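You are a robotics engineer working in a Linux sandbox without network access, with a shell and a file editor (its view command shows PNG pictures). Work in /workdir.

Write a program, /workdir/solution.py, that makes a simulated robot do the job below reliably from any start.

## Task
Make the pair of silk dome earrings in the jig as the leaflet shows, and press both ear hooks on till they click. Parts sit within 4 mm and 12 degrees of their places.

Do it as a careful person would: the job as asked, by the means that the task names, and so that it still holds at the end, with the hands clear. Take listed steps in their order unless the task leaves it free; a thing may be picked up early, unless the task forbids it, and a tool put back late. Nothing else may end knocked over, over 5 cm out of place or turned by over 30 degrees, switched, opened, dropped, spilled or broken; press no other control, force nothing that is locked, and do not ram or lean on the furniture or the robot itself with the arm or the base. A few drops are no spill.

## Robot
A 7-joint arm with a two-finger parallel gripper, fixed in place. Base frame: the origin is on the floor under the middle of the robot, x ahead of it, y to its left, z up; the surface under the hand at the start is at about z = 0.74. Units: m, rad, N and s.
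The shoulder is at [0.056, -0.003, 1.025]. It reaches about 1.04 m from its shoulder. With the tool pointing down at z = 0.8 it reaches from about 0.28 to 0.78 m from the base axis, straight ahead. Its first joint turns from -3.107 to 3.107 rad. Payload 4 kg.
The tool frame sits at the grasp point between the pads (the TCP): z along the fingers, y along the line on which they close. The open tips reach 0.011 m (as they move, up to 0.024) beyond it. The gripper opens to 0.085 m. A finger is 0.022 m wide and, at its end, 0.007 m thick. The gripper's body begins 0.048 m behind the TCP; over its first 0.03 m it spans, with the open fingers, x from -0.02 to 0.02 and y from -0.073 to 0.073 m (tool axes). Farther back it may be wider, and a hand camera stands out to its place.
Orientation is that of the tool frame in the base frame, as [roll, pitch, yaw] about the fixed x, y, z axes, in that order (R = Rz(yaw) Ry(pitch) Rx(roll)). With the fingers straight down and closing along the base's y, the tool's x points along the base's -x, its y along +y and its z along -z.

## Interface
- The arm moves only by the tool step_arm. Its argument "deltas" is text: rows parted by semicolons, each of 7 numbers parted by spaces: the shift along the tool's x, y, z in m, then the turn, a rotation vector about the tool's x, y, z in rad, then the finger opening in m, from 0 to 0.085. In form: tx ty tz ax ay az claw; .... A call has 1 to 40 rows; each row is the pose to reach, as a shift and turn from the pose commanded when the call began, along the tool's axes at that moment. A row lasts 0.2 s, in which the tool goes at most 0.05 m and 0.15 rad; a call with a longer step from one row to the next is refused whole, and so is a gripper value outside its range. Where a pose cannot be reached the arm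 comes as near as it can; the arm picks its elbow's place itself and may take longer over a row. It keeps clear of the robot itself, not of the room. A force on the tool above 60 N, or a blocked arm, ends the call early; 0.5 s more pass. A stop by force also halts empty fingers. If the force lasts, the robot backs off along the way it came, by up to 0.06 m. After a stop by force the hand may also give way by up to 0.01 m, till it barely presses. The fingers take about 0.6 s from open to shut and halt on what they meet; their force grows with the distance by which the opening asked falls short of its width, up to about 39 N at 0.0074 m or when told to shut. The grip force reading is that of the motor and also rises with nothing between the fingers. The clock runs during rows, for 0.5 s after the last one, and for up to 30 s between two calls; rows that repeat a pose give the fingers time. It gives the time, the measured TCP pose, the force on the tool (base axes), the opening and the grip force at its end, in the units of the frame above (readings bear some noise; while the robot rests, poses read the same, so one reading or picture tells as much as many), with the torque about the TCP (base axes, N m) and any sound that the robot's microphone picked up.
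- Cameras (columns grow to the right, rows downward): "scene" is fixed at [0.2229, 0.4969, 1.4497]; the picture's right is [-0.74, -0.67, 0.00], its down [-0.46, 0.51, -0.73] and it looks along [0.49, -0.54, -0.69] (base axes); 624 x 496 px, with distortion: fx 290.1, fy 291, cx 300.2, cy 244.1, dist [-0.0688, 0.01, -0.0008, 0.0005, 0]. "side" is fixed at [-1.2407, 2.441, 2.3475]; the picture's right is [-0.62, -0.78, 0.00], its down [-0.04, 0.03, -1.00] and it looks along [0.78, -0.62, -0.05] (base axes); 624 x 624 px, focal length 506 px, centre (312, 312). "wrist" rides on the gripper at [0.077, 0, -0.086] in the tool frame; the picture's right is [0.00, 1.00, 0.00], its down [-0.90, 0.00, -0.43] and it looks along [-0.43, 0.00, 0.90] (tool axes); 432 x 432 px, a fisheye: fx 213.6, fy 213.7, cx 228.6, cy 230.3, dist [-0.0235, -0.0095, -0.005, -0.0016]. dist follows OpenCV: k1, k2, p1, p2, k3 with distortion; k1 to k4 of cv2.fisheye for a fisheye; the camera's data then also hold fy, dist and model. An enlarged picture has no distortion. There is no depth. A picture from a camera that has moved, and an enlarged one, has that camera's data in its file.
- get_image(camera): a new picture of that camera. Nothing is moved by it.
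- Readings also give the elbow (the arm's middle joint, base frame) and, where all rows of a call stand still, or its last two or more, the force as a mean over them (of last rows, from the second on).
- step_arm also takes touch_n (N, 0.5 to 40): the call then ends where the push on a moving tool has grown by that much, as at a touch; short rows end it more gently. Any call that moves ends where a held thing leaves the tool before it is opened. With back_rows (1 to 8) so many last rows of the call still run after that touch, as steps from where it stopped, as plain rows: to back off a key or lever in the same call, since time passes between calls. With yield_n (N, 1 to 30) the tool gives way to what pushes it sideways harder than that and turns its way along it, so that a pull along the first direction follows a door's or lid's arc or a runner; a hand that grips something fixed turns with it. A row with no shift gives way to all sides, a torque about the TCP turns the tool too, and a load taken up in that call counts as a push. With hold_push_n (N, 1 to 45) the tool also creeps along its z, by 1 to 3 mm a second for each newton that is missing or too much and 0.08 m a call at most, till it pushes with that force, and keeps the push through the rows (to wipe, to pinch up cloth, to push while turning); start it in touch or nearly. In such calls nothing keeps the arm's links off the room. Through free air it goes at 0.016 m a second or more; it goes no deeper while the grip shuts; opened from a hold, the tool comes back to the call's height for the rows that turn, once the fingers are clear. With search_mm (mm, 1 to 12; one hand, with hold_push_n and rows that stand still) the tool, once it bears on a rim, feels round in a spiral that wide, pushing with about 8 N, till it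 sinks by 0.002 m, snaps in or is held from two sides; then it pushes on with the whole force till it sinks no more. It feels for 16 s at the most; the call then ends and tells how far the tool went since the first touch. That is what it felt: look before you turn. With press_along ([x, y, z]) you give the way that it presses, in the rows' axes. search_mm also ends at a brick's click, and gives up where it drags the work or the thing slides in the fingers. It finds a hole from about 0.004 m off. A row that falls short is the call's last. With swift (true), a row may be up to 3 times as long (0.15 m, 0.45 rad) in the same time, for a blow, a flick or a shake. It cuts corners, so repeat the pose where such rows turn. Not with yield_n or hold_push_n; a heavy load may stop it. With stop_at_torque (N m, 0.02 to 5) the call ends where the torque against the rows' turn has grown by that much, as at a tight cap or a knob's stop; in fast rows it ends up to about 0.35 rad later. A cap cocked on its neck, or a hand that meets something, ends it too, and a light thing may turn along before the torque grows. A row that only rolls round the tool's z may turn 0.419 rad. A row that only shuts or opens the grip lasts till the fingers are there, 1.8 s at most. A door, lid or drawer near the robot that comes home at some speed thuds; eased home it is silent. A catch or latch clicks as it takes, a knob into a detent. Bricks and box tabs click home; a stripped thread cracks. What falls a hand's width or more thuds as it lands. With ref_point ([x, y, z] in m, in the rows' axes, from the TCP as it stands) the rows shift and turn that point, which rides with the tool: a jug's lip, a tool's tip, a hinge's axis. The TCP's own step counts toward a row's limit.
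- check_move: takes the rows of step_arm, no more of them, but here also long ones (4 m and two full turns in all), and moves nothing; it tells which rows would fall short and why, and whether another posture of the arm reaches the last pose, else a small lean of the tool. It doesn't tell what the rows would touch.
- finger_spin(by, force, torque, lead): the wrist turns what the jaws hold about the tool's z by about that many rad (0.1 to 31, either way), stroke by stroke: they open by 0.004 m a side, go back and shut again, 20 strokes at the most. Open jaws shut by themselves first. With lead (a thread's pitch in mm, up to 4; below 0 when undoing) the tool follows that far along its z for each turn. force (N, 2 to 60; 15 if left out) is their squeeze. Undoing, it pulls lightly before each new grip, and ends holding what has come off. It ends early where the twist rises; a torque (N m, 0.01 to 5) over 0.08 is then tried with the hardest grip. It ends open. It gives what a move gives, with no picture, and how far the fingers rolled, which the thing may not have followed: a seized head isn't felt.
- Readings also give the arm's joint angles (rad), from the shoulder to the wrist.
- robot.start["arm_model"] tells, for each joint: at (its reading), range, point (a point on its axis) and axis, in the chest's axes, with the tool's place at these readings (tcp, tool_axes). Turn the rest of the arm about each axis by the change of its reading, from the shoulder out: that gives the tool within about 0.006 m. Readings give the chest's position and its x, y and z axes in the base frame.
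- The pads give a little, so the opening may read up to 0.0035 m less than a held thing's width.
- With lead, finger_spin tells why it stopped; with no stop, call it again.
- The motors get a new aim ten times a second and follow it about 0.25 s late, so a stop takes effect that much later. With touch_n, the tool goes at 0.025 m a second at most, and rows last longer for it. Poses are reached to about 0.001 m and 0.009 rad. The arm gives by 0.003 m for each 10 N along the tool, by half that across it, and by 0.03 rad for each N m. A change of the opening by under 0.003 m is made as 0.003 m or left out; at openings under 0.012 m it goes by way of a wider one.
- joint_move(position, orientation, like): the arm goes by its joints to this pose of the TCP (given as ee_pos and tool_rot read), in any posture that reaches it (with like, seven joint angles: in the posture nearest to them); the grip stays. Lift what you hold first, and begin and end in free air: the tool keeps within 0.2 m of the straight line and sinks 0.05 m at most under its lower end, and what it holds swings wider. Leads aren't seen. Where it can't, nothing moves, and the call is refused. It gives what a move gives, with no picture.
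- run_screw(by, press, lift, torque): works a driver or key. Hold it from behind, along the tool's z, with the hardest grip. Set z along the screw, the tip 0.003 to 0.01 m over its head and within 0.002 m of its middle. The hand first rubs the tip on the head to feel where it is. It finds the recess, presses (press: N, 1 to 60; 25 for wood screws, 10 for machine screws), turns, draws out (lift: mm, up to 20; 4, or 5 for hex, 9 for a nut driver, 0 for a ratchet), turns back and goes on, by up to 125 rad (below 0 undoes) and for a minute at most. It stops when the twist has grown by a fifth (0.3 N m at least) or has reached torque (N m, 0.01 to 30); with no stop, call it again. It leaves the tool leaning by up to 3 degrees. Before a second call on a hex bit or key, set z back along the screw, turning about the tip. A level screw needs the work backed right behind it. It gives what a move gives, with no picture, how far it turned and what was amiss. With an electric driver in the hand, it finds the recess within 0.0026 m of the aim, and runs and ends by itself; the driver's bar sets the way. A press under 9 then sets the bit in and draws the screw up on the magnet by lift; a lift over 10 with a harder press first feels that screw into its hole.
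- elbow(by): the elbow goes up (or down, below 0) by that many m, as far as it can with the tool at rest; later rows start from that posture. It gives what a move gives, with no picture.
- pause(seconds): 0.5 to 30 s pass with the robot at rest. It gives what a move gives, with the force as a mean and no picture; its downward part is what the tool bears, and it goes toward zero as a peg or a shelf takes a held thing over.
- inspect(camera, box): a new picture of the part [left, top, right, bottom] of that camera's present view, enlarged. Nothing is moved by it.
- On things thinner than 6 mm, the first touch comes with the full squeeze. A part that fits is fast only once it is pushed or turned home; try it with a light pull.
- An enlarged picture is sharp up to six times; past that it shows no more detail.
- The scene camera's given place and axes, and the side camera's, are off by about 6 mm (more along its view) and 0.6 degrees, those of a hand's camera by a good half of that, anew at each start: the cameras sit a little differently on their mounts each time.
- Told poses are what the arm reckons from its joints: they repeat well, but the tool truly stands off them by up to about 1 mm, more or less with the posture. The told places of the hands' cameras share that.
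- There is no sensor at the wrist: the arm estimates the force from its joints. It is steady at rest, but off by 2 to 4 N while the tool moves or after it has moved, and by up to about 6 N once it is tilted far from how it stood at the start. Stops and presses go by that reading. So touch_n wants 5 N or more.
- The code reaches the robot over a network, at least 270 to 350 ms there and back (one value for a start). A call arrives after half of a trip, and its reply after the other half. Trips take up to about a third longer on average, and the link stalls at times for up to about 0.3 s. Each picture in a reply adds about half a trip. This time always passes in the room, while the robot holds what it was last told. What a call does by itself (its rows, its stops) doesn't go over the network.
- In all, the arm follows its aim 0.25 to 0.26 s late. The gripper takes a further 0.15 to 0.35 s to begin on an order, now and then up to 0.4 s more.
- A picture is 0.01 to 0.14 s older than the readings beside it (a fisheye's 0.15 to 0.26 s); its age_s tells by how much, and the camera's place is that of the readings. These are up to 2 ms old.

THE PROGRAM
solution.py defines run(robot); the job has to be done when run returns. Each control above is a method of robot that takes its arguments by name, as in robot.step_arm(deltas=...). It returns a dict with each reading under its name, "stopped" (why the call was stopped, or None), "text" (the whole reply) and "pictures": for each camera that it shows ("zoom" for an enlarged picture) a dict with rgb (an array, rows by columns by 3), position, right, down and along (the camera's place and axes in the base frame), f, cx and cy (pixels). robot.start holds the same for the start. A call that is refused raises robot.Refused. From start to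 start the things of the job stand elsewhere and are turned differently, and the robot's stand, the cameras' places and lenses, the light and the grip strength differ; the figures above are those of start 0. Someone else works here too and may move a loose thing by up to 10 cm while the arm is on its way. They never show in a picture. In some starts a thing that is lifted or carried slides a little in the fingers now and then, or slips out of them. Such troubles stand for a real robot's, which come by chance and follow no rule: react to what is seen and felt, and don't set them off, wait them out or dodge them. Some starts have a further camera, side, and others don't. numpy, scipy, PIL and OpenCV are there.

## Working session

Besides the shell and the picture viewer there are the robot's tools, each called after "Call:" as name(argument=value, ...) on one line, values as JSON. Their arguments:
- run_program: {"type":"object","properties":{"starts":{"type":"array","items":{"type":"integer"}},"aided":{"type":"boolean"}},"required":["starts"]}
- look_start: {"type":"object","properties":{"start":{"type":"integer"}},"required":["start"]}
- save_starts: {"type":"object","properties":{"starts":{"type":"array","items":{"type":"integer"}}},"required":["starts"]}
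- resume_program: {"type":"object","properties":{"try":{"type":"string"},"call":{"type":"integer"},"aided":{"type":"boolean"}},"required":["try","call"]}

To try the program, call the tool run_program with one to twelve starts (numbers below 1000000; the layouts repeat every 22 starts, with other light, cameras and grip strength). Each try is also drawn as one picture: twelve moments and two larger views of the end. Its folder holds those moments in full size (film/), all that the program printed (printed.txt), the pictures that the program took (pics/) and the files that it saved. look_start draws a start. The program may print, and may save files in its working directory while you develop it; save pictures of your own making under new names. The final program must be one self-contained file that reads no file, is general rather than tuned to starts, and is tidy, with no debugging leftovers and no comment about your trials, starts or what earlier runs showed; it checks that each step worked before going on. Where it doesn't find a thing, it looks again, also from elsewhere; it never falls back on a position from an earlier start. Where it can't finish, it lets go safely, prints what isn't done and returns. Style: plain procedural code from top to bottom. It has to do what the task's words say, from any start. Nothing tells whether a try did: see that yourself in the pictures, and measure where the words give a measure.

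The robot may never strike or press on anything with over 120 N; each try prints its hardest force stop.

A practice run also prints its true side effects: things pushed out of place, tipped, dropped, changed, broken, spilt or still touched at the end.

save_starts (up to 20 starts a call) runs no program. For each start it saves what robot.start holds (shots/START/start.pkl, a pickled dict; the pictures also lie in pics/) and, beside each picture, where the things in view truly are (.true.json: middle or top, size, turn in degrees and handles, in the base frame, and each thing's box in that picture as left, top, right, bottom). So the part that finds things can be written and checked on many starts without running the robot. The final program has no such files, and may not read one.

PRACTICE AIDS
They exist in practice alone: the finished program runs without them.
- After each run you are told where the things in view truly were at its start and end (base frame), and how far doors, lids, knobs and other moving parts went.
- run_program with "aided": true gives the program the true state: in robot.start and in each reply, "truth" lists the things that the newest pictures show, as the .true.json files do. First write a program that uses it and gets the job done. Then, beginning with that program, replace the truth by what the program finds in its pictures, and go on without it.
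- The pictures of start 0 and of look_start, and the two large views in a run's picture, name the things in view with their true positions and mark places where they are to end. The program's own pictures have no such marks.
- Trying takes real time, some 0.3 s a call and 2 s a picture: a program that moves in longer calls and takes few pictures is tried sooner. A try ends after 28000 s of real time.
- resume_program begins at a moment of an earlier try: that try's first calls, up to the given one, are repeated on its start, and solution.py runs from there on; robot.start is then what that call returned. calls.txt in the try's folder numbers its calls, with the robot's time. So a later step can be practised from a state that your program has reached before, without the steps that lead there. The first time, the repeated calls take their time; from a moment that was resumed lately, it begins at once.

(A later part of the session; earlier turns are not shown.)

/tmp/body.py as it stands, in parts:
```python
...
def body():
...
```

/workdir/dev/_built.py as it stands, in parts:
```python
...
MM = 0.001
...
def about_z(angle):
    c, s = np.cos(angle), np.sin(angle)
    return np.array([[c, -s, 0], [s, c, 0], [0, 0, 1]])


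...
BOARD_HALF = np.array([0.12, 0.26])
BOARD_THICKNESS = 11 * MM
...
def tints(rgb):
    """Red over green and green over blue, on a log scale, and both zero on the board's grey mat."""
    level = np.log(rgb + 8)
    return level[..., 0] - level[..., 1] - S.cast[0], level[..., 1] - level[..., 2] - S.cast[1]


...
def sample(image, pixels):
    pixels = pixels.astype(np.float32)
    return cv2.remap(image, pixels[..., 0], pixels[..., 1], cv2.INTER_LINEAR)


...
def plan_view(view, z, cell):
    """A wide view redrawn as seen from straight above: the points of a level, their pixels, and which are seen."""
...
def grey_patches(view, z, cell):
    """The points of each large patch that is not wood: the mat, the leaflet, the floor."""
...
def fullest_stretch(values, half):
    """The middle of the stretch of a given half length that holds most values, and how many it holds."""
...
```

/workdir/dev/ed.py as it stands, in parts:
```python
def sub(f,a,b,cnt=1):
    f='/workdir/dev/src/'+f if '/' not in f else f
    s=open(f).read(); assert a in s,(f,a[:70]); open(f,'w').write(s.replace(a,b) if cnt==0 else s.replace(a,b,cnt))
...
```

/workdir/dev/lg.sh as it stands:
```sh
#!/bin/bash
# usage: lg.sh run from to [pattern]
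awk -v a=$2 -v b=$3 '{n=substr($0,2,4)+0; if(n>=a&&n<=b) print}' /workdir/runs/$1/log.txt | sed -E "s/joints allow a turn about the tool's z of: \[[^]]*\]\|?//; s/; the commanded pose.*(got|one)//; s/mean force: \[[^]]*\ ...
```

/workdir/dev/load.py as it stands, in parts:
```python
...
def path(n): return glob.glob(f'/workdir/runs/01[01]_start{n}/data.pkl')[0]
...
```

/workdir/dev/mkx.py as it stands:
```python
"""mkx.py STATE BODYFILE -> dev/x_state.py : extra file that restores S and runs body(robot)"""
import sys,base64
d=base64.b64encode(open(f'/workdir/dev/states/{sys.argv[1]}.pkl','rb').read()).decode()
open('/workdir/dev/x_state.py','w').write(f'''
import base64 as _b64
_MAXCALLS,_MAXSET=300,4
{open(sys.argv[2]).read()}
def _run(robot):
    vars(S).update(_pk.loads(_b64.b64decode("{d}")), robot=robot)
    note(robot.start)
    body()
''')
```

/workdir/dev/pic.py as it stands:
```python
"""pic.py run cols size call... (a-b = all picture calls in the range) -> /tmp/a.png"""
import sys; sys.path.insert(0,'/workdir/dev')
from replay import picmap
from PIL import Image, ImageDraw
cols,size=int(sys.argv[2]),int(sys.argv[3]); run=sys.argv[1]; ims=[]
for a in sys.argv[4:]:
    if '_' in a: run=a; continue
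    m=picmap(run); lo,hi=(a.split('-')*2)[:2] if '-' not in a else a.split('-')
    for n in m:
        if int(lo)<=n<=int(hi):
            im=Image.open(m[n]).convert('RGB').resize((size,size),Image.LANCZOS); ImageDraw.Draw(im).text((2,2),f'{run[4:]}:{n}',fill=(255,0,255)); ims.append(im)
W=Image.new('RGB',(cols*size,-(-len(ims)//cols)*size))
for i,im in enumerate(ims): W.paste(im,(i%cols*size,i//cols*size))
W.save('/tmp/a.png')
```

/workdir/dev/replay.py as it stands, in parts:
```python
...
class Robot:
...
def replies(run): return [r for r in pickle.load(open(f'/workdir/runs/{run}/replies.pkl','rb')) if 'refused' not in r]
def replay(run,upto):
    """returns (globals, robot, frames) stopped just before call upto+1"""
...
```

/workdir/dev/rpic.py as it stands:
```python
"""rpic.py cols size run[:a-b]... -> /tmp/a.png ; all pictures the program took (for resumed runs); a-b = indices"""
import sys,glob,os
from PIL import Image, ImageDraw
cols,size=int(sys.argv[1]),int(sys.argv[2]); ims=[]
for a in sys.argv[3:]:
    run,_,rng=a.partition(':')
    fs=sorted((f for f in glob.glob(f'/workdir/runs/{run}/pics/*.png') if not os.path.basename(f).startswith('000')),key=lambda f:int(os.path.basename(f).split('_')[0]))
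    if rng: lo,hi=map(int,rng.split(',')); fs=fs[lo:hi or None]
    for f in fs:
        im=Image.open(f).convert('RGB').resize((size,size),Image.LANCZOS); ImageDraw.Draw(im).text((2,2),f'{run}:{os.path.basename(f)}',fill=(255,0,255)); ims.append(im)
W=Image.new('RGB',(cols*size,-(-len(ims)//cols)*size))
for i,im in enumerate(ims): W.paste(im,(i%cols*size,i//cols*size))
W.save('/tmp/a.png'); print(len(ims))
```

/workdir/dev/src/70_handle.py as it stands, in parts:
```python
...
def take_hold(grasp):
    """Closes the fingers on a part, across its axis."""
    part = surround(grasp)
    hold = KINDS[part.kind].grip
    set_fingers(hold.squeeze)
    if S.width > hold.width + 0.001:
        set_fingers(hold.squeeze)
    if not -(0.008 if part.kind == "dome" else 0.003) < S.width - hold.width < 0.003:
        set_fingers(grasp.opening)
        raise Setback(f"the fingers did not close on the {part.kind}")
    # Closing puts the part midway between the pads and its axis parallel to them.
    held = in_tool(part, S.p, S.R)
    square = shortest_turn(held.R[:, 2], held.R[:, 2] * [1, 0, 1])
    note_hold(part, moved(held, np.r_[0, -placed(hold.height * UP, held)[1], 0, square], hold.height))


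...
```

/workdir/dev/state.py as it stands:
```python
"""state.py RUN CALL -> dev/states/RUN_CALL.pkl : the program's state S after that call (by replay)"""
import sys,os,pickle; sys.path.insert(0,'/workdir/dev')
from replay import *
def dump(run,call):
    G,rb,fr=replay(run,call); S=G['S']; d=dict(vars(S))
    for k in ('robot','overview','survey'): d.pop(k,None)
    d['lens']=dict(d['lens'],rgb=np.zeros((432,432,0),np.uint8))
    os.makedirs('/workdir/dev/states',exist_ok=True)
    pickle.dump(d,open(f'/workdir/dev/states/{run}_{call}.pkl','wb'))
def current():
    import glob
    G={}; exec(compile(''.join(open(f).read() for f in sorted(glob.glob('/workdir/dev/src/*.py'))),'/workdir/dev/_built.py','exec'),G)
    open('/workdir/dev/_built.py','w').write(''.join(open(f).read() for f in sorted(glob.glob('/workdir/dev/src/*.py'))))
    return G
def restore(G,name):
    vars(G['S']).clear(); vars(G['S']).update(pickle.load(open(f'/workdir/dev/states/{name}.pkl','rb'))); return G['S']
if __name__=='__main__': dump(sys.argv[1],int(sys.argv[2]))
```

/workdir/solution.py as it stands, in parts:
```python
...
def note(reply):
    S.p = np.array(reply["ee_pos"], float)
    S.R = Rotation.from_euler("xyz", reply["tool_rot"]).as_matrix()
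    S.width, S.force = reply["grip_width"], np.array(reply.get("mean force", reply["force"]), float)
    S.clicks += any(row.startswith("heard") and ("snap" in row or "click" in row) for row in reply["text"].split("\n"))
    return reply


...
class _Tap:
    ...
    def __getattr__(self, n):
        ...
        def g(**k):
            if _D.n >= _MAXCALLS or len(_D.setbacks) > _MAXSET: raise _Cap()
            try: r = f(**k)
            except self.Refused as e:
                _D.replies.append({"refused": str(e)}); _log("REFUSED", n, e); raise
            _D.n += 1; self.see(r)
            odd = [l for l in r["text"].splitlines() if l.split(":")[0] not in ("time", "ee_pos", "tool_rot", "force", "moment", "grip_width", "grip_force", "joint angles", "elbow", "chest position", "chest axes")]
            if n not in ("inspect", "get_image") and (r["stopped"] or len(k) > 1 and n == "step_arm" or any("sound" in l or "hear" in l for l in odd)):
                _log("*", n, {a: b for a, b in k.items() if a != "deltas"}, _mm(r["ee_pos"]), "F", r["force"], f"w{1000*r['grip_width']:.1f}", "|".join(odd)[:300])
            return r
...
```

```bash
cd /workdir; W=200 dev/lg.sh 021_start19 40 330 "!!|review ->|look_in_hand|look_at|\* step.*(left|TOUCH)|locate_jig ->" | cut -c1-170 | head -70
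```

```text
43 => locate_jig -> None jig(532.9,-17.5,749.5) tilt0.4 ax-11 x101 m0.66 
47 => locate_jig -> None jig(532.9,-17.4,749.5) tilt0.4 ax-29 x101 m0.62 
51 look_at -> pin(500.5,109.9,750.5) tilt0.3 ax-95 x-24 m0.92 table 0.7395 clutter 3 
65 * step_arm {} (528.6,-76.0,836.5) F [0.3, -1.0, -1.1] w0.0 stopped in row 5: the held thing left the tool
66 !! sight_seat: Setback the pin slipped out
72 => locate_jig -> None jig(533.0,-17.2,749.2) tilt0.3 ax-115 x100 m0.55 
92 => locate_jig -> None jig(532.8,-17.2,749.6) tilt0.2 ax-56 x100 m0.59 
96 !! review: Setback the pin is not in its place
102 => locate_jig -> None jig(532.6,-17.0,749.6) tilt0.2 ax-168 x101 m0.57 
122 look_at -> pin(554.7,-16.9,775.4) tilt89.6 ax-155 x-71 m0.68 table 0.7395 clutter 4 cpu1.4
141 look_at -> pin(398.4,18.6,743.9) tilt92.7 ax-96 x100 m0.80 table 0.7383 clutter 0 
158 look_in_hand() -> 0.0003 (-15.9,-0.4,34.0) slant64.1 m0.79 w7.6 room pin(539.8,-56.2,785.2) tilt0.3 ax55 x-108 
167 => review -> None pin(539.8,-57.1,762.2) tilt0.2 ax-163 x-168 m0.96 rise 0.9 
171 look_at -> pin(500.8,-160.8,750.3) tilt0.2 ax-173 x133 m0.93 table 0.7393 clutter 3 
188 !! put_on: Setback the pin slipped out
194 => locate_jig -> None jig(532.8,-17.3,749.5) tilt0.1 ax75 x101 m0.57 
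214 => locate_jig -> None jig(532.8,-17.1,749.6) tilt0.4 ax-64 x100 m0.55 
218 !! review: Setback the pin is not in its place
224 => locate_jig -> None jig(532.7,-16.9,749.8) tilt0.1 ax110 x101 m0.52 
244 look_at -> pin(461.1,39.1,742.8) tilt90.6 ax-146 x-46 m0.73 table 0.7393 clutter 0 cpu1.5
257 * step_arm {'touch_n': 6} (396.3,35.8,764.3) F [-0.2, 0.7, 0.7] w8.4 stopped in row 10: TOUCH
263 look_at -> pin(394.9,60.7,743.9) tilt92.7 ax-86 x95 m0.77 table 0.7383 clutter 0 
280 look_in_hand() -> 0.0002 (-16.5,-0.1,34.2) slant64.4 m0.72 w7.6 room pin(525.9,22.4,785.6) tilt0.7 ax52 x-115 
285 !! review: Setback there is no free way
291 => locate_jig -> None jig(533.0,-17.2,749.5) tilt0.1 ax-116 x100 m0.63 
307 => review -> None pin(525.5,21.9,761.9) tilt0.1 ax-150 x-116 m0.93 rise 0.3 
311 look_at -> dome(556.7,-210.7,751.0) tilt0.1 ax6 x85 m0.91 table 0.7400 clutter 0 
319 !! take_hold: Setback the fingers did not close on the dome
325 => locate_jig -> None jig(532.7,-17.0,749.5) tilt0.3 ax-26 x100 m0.50 
```

```bash
cd /workdir; W=200 dev/lg.sh 021_start19 278 286; W=200 dev/lg.sh 021_start19 307 320;  W=200 dev/lg.sh 021_start19 336 350; W=200 dev/lg.sh 021_start19 518 530; python dev/pic.py 021_start19 4 330 308-319 337-345 520-528
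```

```text
278 find_hole([2], (525.4,22.5,772.7)) -> (525.1,21.8,772.1)  
280 look_in_hand() -> 0.0002 (-16.5,-0.1,34.2) slant64.4 m0.72 w7.6 room pin(525.9,22.4,785.6) tilt0.7 ax52 x-115 
283 * step_arm {'touch_n': 12} (535.4,43.6,793.3) F [-6.1, -1.3, 3.6] w7.6 
285 review(st1[0])
285 !! review: Setback there is no free way
285 back_off()
307 seen_on_pin([2], st1[0], pin) -> pin(525.5,21.9,761.9) tilt0.1 ax-150 x-116 m0.93  
307 => review -> None pin(525.5,21.9,761.9) tilt0.1 ax-150 x-116 m0.93 rise 0.3 
307 fetch(dome, st0[1])
311 look_at -> dome(556.7,-210.7,751.0) tilt0.1 ax6 x85 m0.91 table 0.7400 clutter 0 
311 plan_grasp -> grasp p(556.7,-210.7,775.0) lean0 side6 held(-0.0,-0.0,24.0) slant-0 cost0.08  
316 * step_arm {'touch_n': 7} (556.5,-210.0,782.2) F [0.0, 0.0, -0.3] w45.2 
317 * step_arm {'touch_n': 7} (557.1,-210.6,774.5) F [0.7, -1.4, 0.1] w45.2 
319 !! take_hold: Setback the fingers did not close on the dome
319 back_off()
337 => survey -> None dome(556.7,-210.7,751.0) gold(689.5,-201.0,759.0) gold(718.0,175.5,759.0) gold(682.0,-57.0,759.0) blue(691.0,138.0,759.0) blue(691.0,-103.5,759.0) gold(649.0,55.5,759.0) teal(584
337 fetch(dome, st0[1])
341 look_at -> dome(556.6,-211.3,750.7) tilt0.2 ax-20 x-172 m0.90 table 0.7397 clutter 0 
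341 plan_grasp -> grasp p(556.7,-211.4,774.7) lean0 side-5 held(-0.0,-0.0,24.0) slant-0 cost0.04  
346 * step_arm {'touch_n': 7} (557.1,-212.1,782.3) F [-0.1, -0.9, -0.8] w44.8 
347 * step_arm {'touch_n': 7} (556.4,-211.5,774.7) F [0.1, 0.0, -0.8] w44.8 
348 => take_hold -> None (0.5,-0.0,24.0) slant-0.5 m0.00 w30.4 room dome(556.6,-211.5,750.7) tilt0.2 ax-14 x-172 
349 measure_grip() -> None (-0.2,0.0,24.0) slant-0.2 m0.73 w30.4 room dome(556.0,-212.3,750.7) tilt0.4 ax-15 x-171 
521 seen_on_pin([2], st1[3], bead) -> bead(525.9,21.8,803.4) tilt1.2 ax-17 x10 m0.85  
521 => review -> None bead(525.9,21.8,803.4) tilt1.2 ax-17 x10 m0.85 rise 0.2 
521 fetch(hook, st0[4])
525 look_at -> hook(685.5,-196.5,756.3) tilt89.1 ax-52 x37 m0.88 table 0.7391 clutter 0 
525 plan_grasp -> None  
525 plan_grasp -> grasp p(687.3,-198.8,775.4) lean1 side-52 held(-3.2,-0.0,19.1) slant90 cost0.30  
528 !! take_hold: Setback the hook is no longer where it was
528 back_off()
530 locate_jig()
```

View /tmp/a.png

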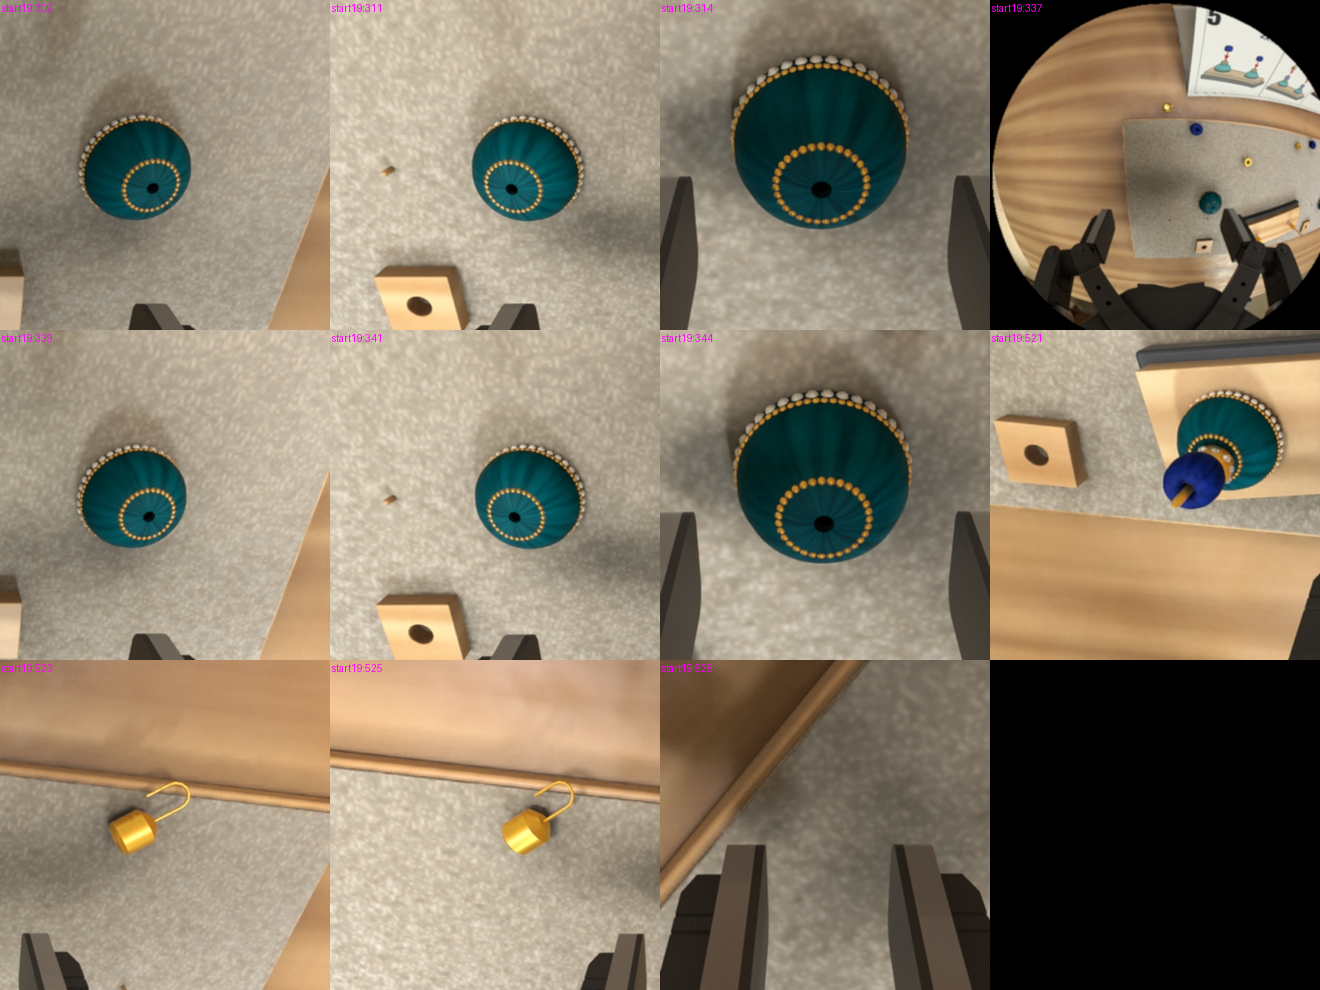

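```bash
cd /workdir; python - <<'EOF'
import sys; sys.path.insert(0,'dev')
from replay import *
R=replies('021_start19')
for i in (317,318,319,320,321,347,348,349): r=R[i]; print(i,r['time'],r['grip_width'],r['grip_force'],r['force'],r['stopped'],r['ee_pos'])
G,rb,fr=replay('021_start19',285)
EOF
cat > /tmp/t.py <<'EOF'
import sys; sys.path.insert(0,'/workdir/dev')
from replay import *
run='021_start19'
G={}; src=open(f'/workdir/runs/{run}/solution.py').read()
exec(compile(src,'s','exec'),G); G['_D'].log=io.StringIO(); rb=Robot(run,286)
fr0=G['free_route']
def fr(p,R):
    r=fr0(p,R)
    if r is None:
        S=G['S']; print('n',rb.n,'from',S.p,np.degrees(G['lean_and_side'](S.R)[1]),G['lean_and_side'](S.R)[0],'q',G['joints_for'](S.p,S.R),'to',p,np.degrees(G['lean_and_side'](R)[1]),G['lean_and_side'](R)[0],G['joints_for'](p,R))
        sp,so=G['moving_spheres'](),G['obstacles']()
        print('clear',G['clearance'](S.p,S.R,sp,so),G['clearance'](p,R,sp,so),G['reachable'](S.p,S.R,1))
        for route in G['routes'](S.p,S.R,p,R):
            t=G['trace'](route,0.008); print(len(t),''.join('R' if not G['reachable'](q,Q,1) else 'c' if G['clearance'](q,Q,sp,so)<0.012 else '.' for q,Q in t))
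    return r
G['free_route']=fr
try: G['_run'](G['_Tap'](rb))
except Stop: pass
EOF
python /tmp/t.py
```

```text
317 549.2 0.0452 0.1 [0.7, -1.4, 0.1] None [0.5571, -0.2106, 0.7745]
318 551.6 0.0272 8.4 [1.1, -1.1, 0.7] None [0.5572, -0.2106, 0.7748]
319 553.5 0.0448 0.3 [0.7, -1.3, 0.4] None [0.5572, -0.2106, 0.7748]
320 555.1 0.0448 0.1 [1.2, -0.5, -1.8] None [0.5573, -0.2112, 0.8255]
321 556.9 0.0848 0.1 [1.1, -0.4, -1.7] None [0.5574, -0.2113, 0.8252]
347 595.6 0.0448 0.1 [0.1, 0.0, -0.8] None [0.5564, -0.2115, 0.7747]
348 597.4 0.0304 4.2 [0.1, 0.1, -0.6] None [0.5564, -0.2115, 0.7747]
n 285 from [0.535 0.044 0.877] -115.21355976226309 [-1.028  0.488  0.   ] q [ 0.463  1.226  0.     0.881  0.657  1.983 -2.521] to [ 0.597 -0.003  0.847] -115.21355976226309 [ 0. -0.  0.] [-0.005  0.73   0.     1.457 -0.     0.954 -2.006]
clear 0.004065165241718162 0.02268256373949898 True
11 ccccccc....
16 ccccc...........
30 ccccccccccccccccccc...........
24 c.RRR...................
38 c.RRR.ccccccccccccccccc...............
30 cRRRRRRR......................
44 cRRRRRRR.........ccccc......................
38 cRRRRRRRRRRRR.........................
51 cRRRRRRRRRRRRR.....................................
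51 cRRRRRRRRRRRRRRRRRRRR..............................
64 cRRRRRRRRRRRRRRRRRRRRRR.........................................Traceback (most recent call last):
  File "<stdin>", line 4, in <module>
KeyError: 'time'
```

```bash
cd /workdir; python - <<'EOF'
import sys; sys.path.insert(0,'dev')
from ed import *
sub('70_handle.py','-(0.008 if part.kind == "dome" else 0.003)','-(0.012 if part.kind == "dome" else 0.003)')
EOF
dev/build.sh dev/x_long.py
```

```text
unused globals: []
dups set() lines 2007
```

Call:
run_program(starts=[34,35,36,37,38,39,40,41,42,43,56,62], aided=false)

```text
start 34: the program ran to its end; ended at 832 s after 451 calls; force stops 0; side effects: none; picture: runs/025_start34/film.png
truly, at the start (base frame, m): earring jig middle [0.617, -0.277, 0.762], turned 14.0 degrees; pearl drop pin middle [0.6, 0.11, 0.783], turned -90.0 degrees; silk dome middle [0.693, 0.066, 0.761], turned 99.0 degrees; silk bead middle [0.751, -0.106, 0.758], turned -156.0 degrees; pearl drop pin middle [0.6, -0.16, 0.783], turned -90.0 degrees; silk dome middle [0.767, -0.026, 0.761], turned -14.0 degrees; stone spacer middle [0.765, 0.102, 0.755], turned -76.0 degrees; silk bead middle [0.703, -0.101, 0.758], turned 80.0 degrees; ear hook middle [0.809, 0.141, 0.75], turned -37.0 degrees; earring board middle [0.685, -0.025, 0.749], turned -90.0 degrees
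truly, at the end (base frame, m): earring jig middle [0.465, -0.104, 0.751], turned 89.0 degrees; silk dome middle [0.464, -0.144, 0.775], turned 97.0 degrees; silk bead middle [0.465, -0.063, 0.8], turned -153.0 degrees; silk dome middle [0.465, -0.064, 0.775], turned -24.0 degrees; stone spacer middle [0.465, -0.063, 0.789], turned -102.0 degrees; silk bead middle [0.464, -0.143, 0.8], turned 69.0 degrees; ear hook middle [0.465, -0.065, 0.822], turned -91.0 degrees; ear hook middle [0.464, -0.145, 0.822], turned -93.0 degrees; earring board middle [0.685, -0.025, 0.749], turned -90.0 degrees
t=831 calls=451 cpu=44 [5, 5] 360:the hook slipped out

start 35: the program ran to its end; ended at 1265 s after 676 calls; force stops 0; side effects: none; picture: runs/025_start35/film.png
truly, at the start (base frame, m): earring jig middle [0.544, 0.113, 0.762], turned 105.0 degrees; pearl drop pin middle [0.5, 0.21, 0.783], turned -90.0 degrees; silk dome middle [0.566, -0.097, 0.761], turned -70.0 degrees; stone spacer middle [0.658, 0.29, 0.755], turned -89.0 degrees; silk bead middle [0.732, 0.219, 0.747], turned 21.0 degrees; pearl drop pin middle [0.5, -0.06, 0.783], turned -90.0 degrees; silk dome middle [0.667, 0.138, 0.761], turned 133.0 degrees; stone spacer middle [0.665, 0.071, 0.755], turned 131.0 degrees; silk bead middle [0.618, -0.015, 0.758], turned -158.0 degrees; ear hook middle [0.62, 0.083, 0.757], turned 151.0 degrees; earring board middle [0.585, 0.075, 0.749], turned -90.0 degrees; earring leaflet middle [0.863, 0.064, 0.873], turned -91.0 degrees
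truly, at the end (base frame, m): earring jig middle [0.544, 0.113, 0.762], turned 105.0 degrees; silk dome middle [0.555, 0.075, 0.786], turned -85.0 degrees; stone spacer middle [0.555, 0.074, 0.8], turned -106.0 degrees; silk bead middle [0.533, 0.152, 0.811], turned 3.0 degrees; silk dome middle [0.534, 0.152, 0.786], turned 82.0 degrees; stone spacer middle [0.534, 0.152, 0.8], turned 124.0 degrees; silk bead middle [0.555, 0.075, 0.811], turned -169.0 degrees; ear hook middle [0.555, 0.074, 0.833], turned -76.0 degrees; ear hook middle [0.534, 0.151, 0.833], turned -74.0 degrees; earring board middle [0.585, 0.075, 0.749], turned -90.0 degrees; earring leaflet middle [0.863, 0.064, 0.873], turned -91.0 degrees
t=1264 calls=676 cpu=53 [5, 5] 158:the pin does not go on; 192:the pin is not in its place; 359:the dome does not go on; 389:the dome is not in its place

start 36: the program ran to its end; ended at 827 s after 433 calls; force stops 0; side effects: none; picture: runs/025_start36/film.png
truly, at the start (base frame, m): earring jig middle [0.545, -0.002, 0.762], turned 100.0 degrees; pearl drop pin middle [0.55, 0.16, 0.783], turned -90.0 degrees; silk dome middle [0.701, 0.151, 0.761], turned -38.0 degrees; stone spacer middle [0.694, 0.052, 0.755], turned 131.0 degrees; silk bead middle [0.653, 0.079, 0.758], turned 75.0 degrees; pearl drop pin middle [0.55, -0.11, 0.783], turned -90.0 degrees; silk dome middle [0.741, 0.0, 0.761], turned 121.0 degrees; silk bead middle [0.643, 0.0, 0.758], turned -27.0 degrees; ear hook middle [0.756, -0.087, 0.751], turned -66.0 degrees; ear hook middle [0.639, -0.052, 0.757], turned -93.0 degrees
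truly, at the end (base frame, m): earring jig middle [0.545, -0.002, 0.762], turned 100.0 degrees; silk dome middle [0.552, -0.041, 0.786], turned -38.0 degrees; stone spacer middle [0.552, -0.042, 0.8], turned 115.0 degrees; silk bead middle [0.538, 0.037, 0.811], turned 83.0 degrees; silk dome middle [0.538, 0.037, 0.786], turned 130.0 degrees; stone spacer middle [0.538, 0.037, 0.8], turned -41.0 degrees; silk bead middle [0.552, -0.042, 0.811], turned -20.0 degrees; ear hook middle [0.539, 0.036, 0.833], turned -80.0 degrees; ear hook middle [0.552, -0.043, 0.833], turned -81.0 degrees; earring board middle [0.635, 0.025, 0.749], turned -90.0 degrees
t=826 calls=433 cpu=42 [5, 5]

start 37: the program ran to its end; ended at 958 s after 497 calls; force stops 0; side effects: none; picture: runs/025_start37/film.png
truly, at the start (base frame, m): earring jig middle [0.586, 0.018, 0.762], turned -155.0 degrees; pearl drop pin middle [0.6, 0.11, 0.783], turned -90.0 degrees; silk dome middle [0.722, 0.18, 0.761], turned -150.0 degrees; stone spacer middle [0.786, 0.117, 0.755], turned -20.0 degrees; silk bead middle [0.765, -0.037, 0.758], turned 103.0 degrees; pearl drop pin middle [0.6, -0.16, 0.783], turned -90.0 degrees; silk dome middle [0.719, 0.109, 0.761], turned 129.0 degrees; silk bead middle [0.785, -0.133, 0.758], turned 98.0 degrees; earring board middle [0.685, -0.025, 0.749], turned -90.0 degrees
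truly, at the end (base frame, m): earring jig middle [0.464, 0.014, 0.751], turned -90.0 degrees; silk dome middle [0.464, 0.054, 0.775], turned -126.0 degrees; stone spacer middle [0.464, 0.053, 0.789], turned -45.0 degrees; silk bead middle [0.464, -0.026, 0.8], turned 106.0 degrees; silk dome middle [0.464, -0.026, 0.775], turned 121.0 degrees; stone spacer middle [0.464, -0.027, 0.789], turned 174.0 degrees; silk bead middle [0.464, 0.053, 0.8], turned 70.0 degrees; ear hook middle [0.464, 0.052, 0.822], turned -90.0 degrees; ear hook middle [0.464, -0.028, 0.822], turned -92.0 degrees; earring board middle [0.685, -0.025, 0.749], turned -90.0 degrees
t=957 calls=497 cpu=50 [5, 5]

start 38: the program ran to its end; ended at 832 s after 445 calls; force stops 0; side effects: none; picture: runs/025_start38/film.png
truly, at the start (base frame, m): earring jig middle [0.589, -0.062, 0.762], turned -157.0 degrees; pearl drop pin middle [0.6, 0.06, 0.783], turned -90.0 degrees; silk dome middle [0.739, -0.015, 0.761], turned 157.0 degrees; silk bead middle [0.776, 0.143, 0.758], turned -45.0 degrees; pearl drop pin middle [0.6, -0.21, 0.783], turned -90.0 degrees; silk dome middle [0.756, -0.078, 0.761], turned -41.0 degrees
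truly, at the end (base frame, m): earring jig middle [0.465, -0.056, 0.751], turned -90.0 degrees; silk dome middle [0.465, -0.097, 0.775], turned 154.0 degrees; silk bead middle [0.465, -0.017, 0.8], turned -23.0 degrees; silk dome middle [0.465, -0.017, 0.775], turned -76.0 degrees; stone spacer middle [0.465, -0.017, 0.789], turned 110.0 degrees; silk bead middle [0.466, -0.096, 0.8], turned 33.0 degrees; ear hook middle [0.465, -0.018, 0.822], turned -90.0 degrees; ear hook middle [0.465, -0.098, 0.822], turned -90.0 degrees; earring board middle [0.685, -0.075, 0.749], turned -90.0 degrees
t=831 calls=445 cpu=44 [5, 5]

start 39: the program ran to its end; ended at 807 s after 432 calls; force stops 0; side effects: none; picture: runs/025_start39/film.png
truly, at the start (base frame, m): earring jig middle [0.514, 0.01, 0.762], turned 163.0 degrees; pearl drop pin middle [0.55, 0.11, 0.783], turned -90.0 degrees; silk dome middle [0.745, -0.032, 0.761], turned -47.0 degrees; stone spacer middle [0.65, 0.054, 0.755], turned 30.0 degrees; silk bead middle [0.71, 0.123, 0.758], turned -1.0 degrees; pearl drop pin middle [0.55, -0.16, 0.783], turned -90.0 degrees; silk dome middle [0.669, -0.189, 0.761], turned 56.0 degrees; silk bead middle [0.743, -0.109, 0.758], turned -119.0 degrees; ear hook middle [0.728, 0.177, 0.757], turned -150.0 degrees; ear hook middle [0.775, 0.029, 0.748], turned 174.0 degrees; earring board middle [0.635, -0.025, 0.749], turned -90.0 degrees
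truly, at the end (base frame, m): earring jig middle [0.415, 0.016, 0.751], turned 89.0 degrees; silk dome middle [0.416, 0.056, 0.775], turned -37.0 degrees; silk bead middle [0.416, -0.024, 0.8], turned -11.0 degrees; silk dome middle [0.415, -0.024, 0.775], turned 46.0 degrees; stone spacer middle [0.416, 0.057, 0.789], turned -87.0 degrees; silk bead middle [0.416, 0.057, 0.8], turned -110.0 degrees; ear hook middle [0.415, -0.025, 0.822], turned -92.0 degrees; ear hook middle [0.416, 0.055, 0.822], turned -91.0 degrees; earring board middle [0.635, -0.025, 0.749], turned -90.0 degrees
t=806 calls=432 cpu=41 [5, 5]

start 40: the program ran to its end; ended at 839 s after 451 calls; force stops 0; side effects: none; picture: runs/025_start40/film.png
truly, at the start (base frame, m): earring jig middle [0.545, 0.067, 0.762], turned 10.0 degrees; pearl drop pin middle [0.55, 0.21, 0.783], turned -90.0 degrees; silk dome middle [0.713, 0.16, 0.761], turned 127.0 degrees; silk bead middle [0.749, 0.267, 0.758], turned 126.0 degrees; pearl drop pin middle [0.55, -0.06, 0.783], turned -90.0 degrees; silk dome middle [0.693, 0.065, 0.761], turned 96.0 degrees; silk bead middle [0.612, -0.076, 0.758], turned 106.0 degrees; ear hook middle [0.613, 0.194, 0.759], turned -78.0 degrees; earring board middle [0.635, 0.075, 0.749], turned -90.0 degrees
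truly, at the end (base frame, m): earring jig middle [0.415, 0.057, 0.751], turned 90.0 degrees; silk dome middle [0.415, 0.097, 0.775], turned 148.0 degrees; silk bead middle [0.415, 0.097, 0.8], turned 114.0 degrees; silk dome middle [0.415, 0.017, 0.775], turned 83.0 degrees; stone spacer middle [0.415, 0.097, 0.789], turned -110.0 degrees; ear hook middle [0.415, 0.095, 0.822], turned -91.0 degrees; ear hook middle [0.415, 0.015, 0.822], turned -90.0 degrees; earring board middle [0.635, 0.075, 0.749], turned -90.0 degrees
t=839 calls=451 cpu=46 [5, 5]

start 41: the program ran to its end; ended at 81 s after 45 calls; force stops 0; side effects: none; picture: runs/025_start41/film.png
truly, at the start (base frame, m): earring jig middle [0.532, -0.017, 0.762], turned 101.0 degrees; pearl drop pin middle [0.5, 0.11, 0.783], turned -90.0 degrees; silk dome middle [0.585, 0.11, 0.761], turned -120.0 degrees; silk bead middle [0.69, 0.137, 0.758], turned 24.0 degrees; pearl drop pin middle [0.5, -0.16, 0.783], turned -90.0 degrees; silk dome middle [0.556, -0.21, 0.761], turned 19.0 degrees; stone spacer middle [0.648, 0.057, 0.755], turned 42.0 degrees; silk bead middle [0.689, -0.104, 0.758], turned -12.0 degrees; ear hook middle [0.719, 0.174, 0.754], turned -102.0 degrees; earring board middle [0.585, -0.025, 0.749], turned -90.0 degrees
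truly, at the end (base frame, m): earring jig middle [0.532, -0.017, 0.762], turned 101.0 degrees; pearl drop pin middle [0.5, 0.11, 0.783], turned -90.0 degrees; silk dome middle [0.585, 0.11, 0.761], turned -120.0 degrees; stone spacer middle [0.681, -0.057, 0.755], turned 102.0 degrees; silk bead middle [0.69, 0.137, 0.758], turned 24.0 degrees; pearl drop pin middle [0.5, -0.16, 0.783], turned -90.0 degrees; silk dome middle [0.556, -0.21, 0.761], turned 19.0 degrees; stone spacer middle [0.648, 0.057, 0.755], turned 42.0 degrees; silk bead middle [0.689, -0.104, 0.758], turned -12.0 degrees; ear hook middle [0.719, 0.174, 0.754], turned -102.0 degrees; ear hook middle [0.695, -0.206, 0.757], turned 37.0 degrees; earring board middle [0.585, -0.025, 0.749], turned -90.0 degrees; earring leaflet middle [0.85, -0.054, 0.873], turned -85.0 degrees
Not done: neither earring is begun, because the board is not to be seen.
t=81 calls=45 cpu=3 [0, 0] 9:the board is not to be seen; 18:the board is not to be seen; 27:the board is not to be seen; 36:the board is not to be seen; 45:the board is not to be seen

start 42: the program ran to its end; ended at 820 s after 426 calls; force stops 0; side effects: none; picture: runs/025_start42/film.png
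truly, at the start (base frame, m): earring jig middle [0.526, -0.108, 0.762], turned 28.0 degrees; pearl drop pin middle [0.55, 0.06, 0.783], turned -90.0 degrees; silk dome middle [0.702, -0.068, 0.761], turned 130.0 degrees; silk dome middle [0.735, -0.137, 0.761], turned 119.0 degrees
truly, at the end (base frame, m): earring jig middle [0.413, -0.096, 0.751], turned 91.0 degrees; silk dome middle [0.414, -0.136, 0.775], turned 122.0 degrees; stone spacer middle [0.412, -0.055, 0.789], turned 44.0 degrees; silk bead middle [0.414, -0.136, 0.8], turned 92.0 degrees; silk dome middle [0.413, -0.056, 0.775], turned 125.0 degrees; stone spacer middle [0.413, -0.136, 0.789], turned 78.0 degrees; silk bead middle [0.413, -0.056, 0.8], turned -89.0 degrees; ear hook middle [0.413, -0.057, 0.822], turned -89.0 degrees; ear hook middle [0.414, -0.137, 0.822], turned -88.0 degrees; earring board middle [0.635, -0.075, 0.749], turned -90.0 degrees
t=819 calls=426 cpu=42 [5, 5]

start 43: the program ran to its end; ended at 871 s after 474 calls; force stops 0; side effects: none; picture: runs/025_start43/film.png
truly, at the start (base frame, m): earring jig middle [0.545, -0.075, 0.762], turned -90.0 degrees; pearl drop pin middle [0.5, 0.06, 0.783], turned -90.0 degrees; silk dome middle [0.658, 0.05, 0.761], turned 135.0 degrees; stone spacer middle [0.565, 0.051, 0.755], turned 157.0 degrees; silk bead middle [0.69, -0.054, 0.758], turned -4.0 degrees; pearl drop pin middle [0.5, -0.21, 0.783], turned -90.0 degrees; silk dome middle [0.664, -0.288, 0.761], turned 82.0 degrees; ear hook middle [0.694, -0.002, 0.757], turned 90.0 degrees; earring board middle [0.585, -0.075, 0.749], turned -90.0 degrees
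truly, at the end (base frame, m): earring jig middle [0.545, -0.075, 0.762], turned -90.0 degrees; silk dome middle [0.545, -0.115, 0.786], turned 140.0 degrees; silk bead middle [0.544, -0.035, 0.811], turned 11.0 degrees; silk dome middle [0.545, -0.035, 0.786], turned 85.0 degrees; stone spacer middle [0.544, -0.035, 0.8], turned -16.0 degrees; silk bead middle [0.545, -0.115, 0.811], turned -151.0 degrees; ear hook middle [0.545, -0.036, 0.833], turned -90.0 degrees; ear hook middle [0.545, -0.116, 0.833], turned -91.0 degrees; earring board middle [0.585, -0.075, 0.749], turned -90.0 degrees; earring leaflet middle [0.838, -0.07, 0.873], turned -89.0 degrees
t=870 calls=474 cpu=48 [5, 5] 328:the hook is no longer where it was; 382:the hook slipped out

start 56: the program ran to its end; ended at 834 s after 434 calls; force stops 0; side effects: none; picture: runs/025_start56/film.png
truly, at the start (base frame, m): earring jig middle [0.617, -0.277, 0.762], turned 14.0 degrees; pearl drop pin middle [0.6, 0.11, 0.783], turned -90.0 degrees; silk dome middle [0.693, 0.066, 0.761], turned 99.0 degrees; stone spacer middle [0.689, -0.044, 0.755], turned 17.0 degrees; silk bead middle [0.751, -0.106, 0.758], turned -156.0 degrees; pearl drop pin middle [0.6, -0.16, 0.783], turned -90.0 degrees; silk dome middle [0.767, -0.026, 0.761], turned -14.0 degrees; stone spacer middle [0.765, 0.102, 0.755], turned -76.0 degrees; silk bead middle [0.703, -0.101, 0.758], turned 80.0 degrees; ear hook middle [0.809, 0.141, 0.75], turned -37.0 degrees; ear hook middle [0.667, -0.076, 0.757], turned -153.0 degrees; earring board middle [0.685, -0.025, 0.749], turned -90.0 degrees
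truly, at the end (base frame, m): earring jig middle [0.464, -0.098, 0.751], turned 90.0 degrees; silk dome middle [0.463, -0.138, 0.775], turned 107.0 degrees; silk bead middle [0.464, -0.058, 0.8], turned -156.0 degrees; silk dome middle [0.464, -0.058, 0.775], turned -34.0 degrees; stone spacer middle [0.464, -0.058, 0.789], turned -90.0 degrees; silk bead middle [0.464, -0.137, 0.8], turned 58.0 degrees; ear hook middle [0.464, -0.059, 0.822], turned -90.0 degrees; ear hook middle [0.463, -0.139, 0.822], turned -91.0 degrees; earring board middle [0.685, -0.025, 0.749], turned -90.0 degrees
t=834 calls=434 cpu=44 [5, 5]

start 62: the program ran to its end; ended at 1354 s after 685 calls; force stops 0; side effects: none; picture: runs/025_start62/film.png
truly, at the start (base frame, m): earring jig middle [0.545, 0.067, 0.762], turned 10.0 degrees; pearl drop pin middle [0.55, 0.21, 0.783], turned -90.0 degrees; silk dome middle [0.713, 0.16, 0.761], turned 127.0 degrees; silk bead middle [0.749, 0.267, 0.758], turned 126.0 degrees; pearl drop pin middle [0.55, -0.06, 0.783], turned -90.0 degrees; silk dome middle [0.693, 0.065, 0.761], turned 96.0 degrees; silk bead middle [0.612, -0.076, 0.758], turned 106.0 degrees; ear hook middle [0.77, 0.162, 0.746], turned -5.0 degrees; ear hook middle [0.613, 0.194, 0.759], turned -78.0 degrees; earring board middle [0.635, 0.075, 0.749], turned -90.0 degrees
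truly, at the end (base frame, m): earring jig middle [0.414, 0.076, 0.751], turned 90.0 degrees; silk dome middle [0.414, 0.115, 0.775], turned 133.0 degrees; silk bead middle [0.414, 0.116, 0.8], turned 102.0 degrees; silk dome middle [0.413, 0.036, 0.775], turned -8.0 degrees; stone spacer middle [0.414, 0.116, 0.789], turned -122.0 degrees; silk bead middle [0.413, 0.036, 0.8], turned 166.0 degrees; ear hook middle [0.414, 0.114, 0.822], turned -91.0 degrees; ear hook middle [0.413, 0.034, 0.822], turned -90.0 degrees; earring board middle [0.635, 0.075, 0.749], turned -90.0 degrees
t=1353 calls=685 cpu=69 [5, 5] 205:the dome slipped out; 231:the dome is not in its place; 531:the hook is jammed on the board
```

```bash
cd /workdir
cat > /tmp/t.py <<'EOF'
import sys; sys.path.insert(0,'/workdir/dev')
from replay import *
import cv2
G,rb,fr=replay('025_start41',3); S=G['S']; globals().update({k:v for k,v in G.items() if not k.startswith('_')})
view=S.overview; cell=0.002; z=S.table_z+BOARD_THICKNESS
points,pixels,seen=plan_view(view,z,cell); rgb=sample(view.rgb,pixels)
red,green=tints(cv2.GaussianBlur(rgb,(0,0),1))
levels=np.clip(128+600*red[seen],0,255).astype(np.uint8); limit=(cv2.threshold(levels,0,255,cv2.THRESH_OTSU)[0]-128)/600
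print(limit,np.percentile(red[seen],[5,25,50,75,95]))
grey=seen&(red<limit)&(rgb[...,0]>0.45*np.median(rgb[seen,0]))
f=lambda a:a[::-1,::-1]
g3=lambda a:np.dstack([a]*3)
im=np.vstack([np.hstack([f(rgb),g3(f(np.clip(128+600*(red-limit),0,255)))]),np.hstack([g3(f(grey*255)),g3(f(np.clip(128+400*(green-np.median(green[seen])),0,255)))])])
Image.fromarray(np.uint8(im)).save('/tmp/a.png')
for patch in grey_patches(view,z,cell):
    options = [about_z(angle) for angle in np.radians(np.arange(-30, 30, 0.25))]
    fits = np.array([[fullest_stretch(patch @ R[:, k], BOARD_HALF[k] - 3 * MM) for k in (0, 1)] for R in options])
    best = fits[:, :, 1].sum(axis=1).argmax(); inside = fits[best, :, 1].min()
    print(len(patch),inside*cell**2/(4*np.prod(BOARD_HALF)),inside/len(patch))
EOF
python /tmp/t.py
```

```text
0.14 [0.09  0.169 0.305 0.345 0.384]
15919 0.510224358974359 1.0000000000000002
```

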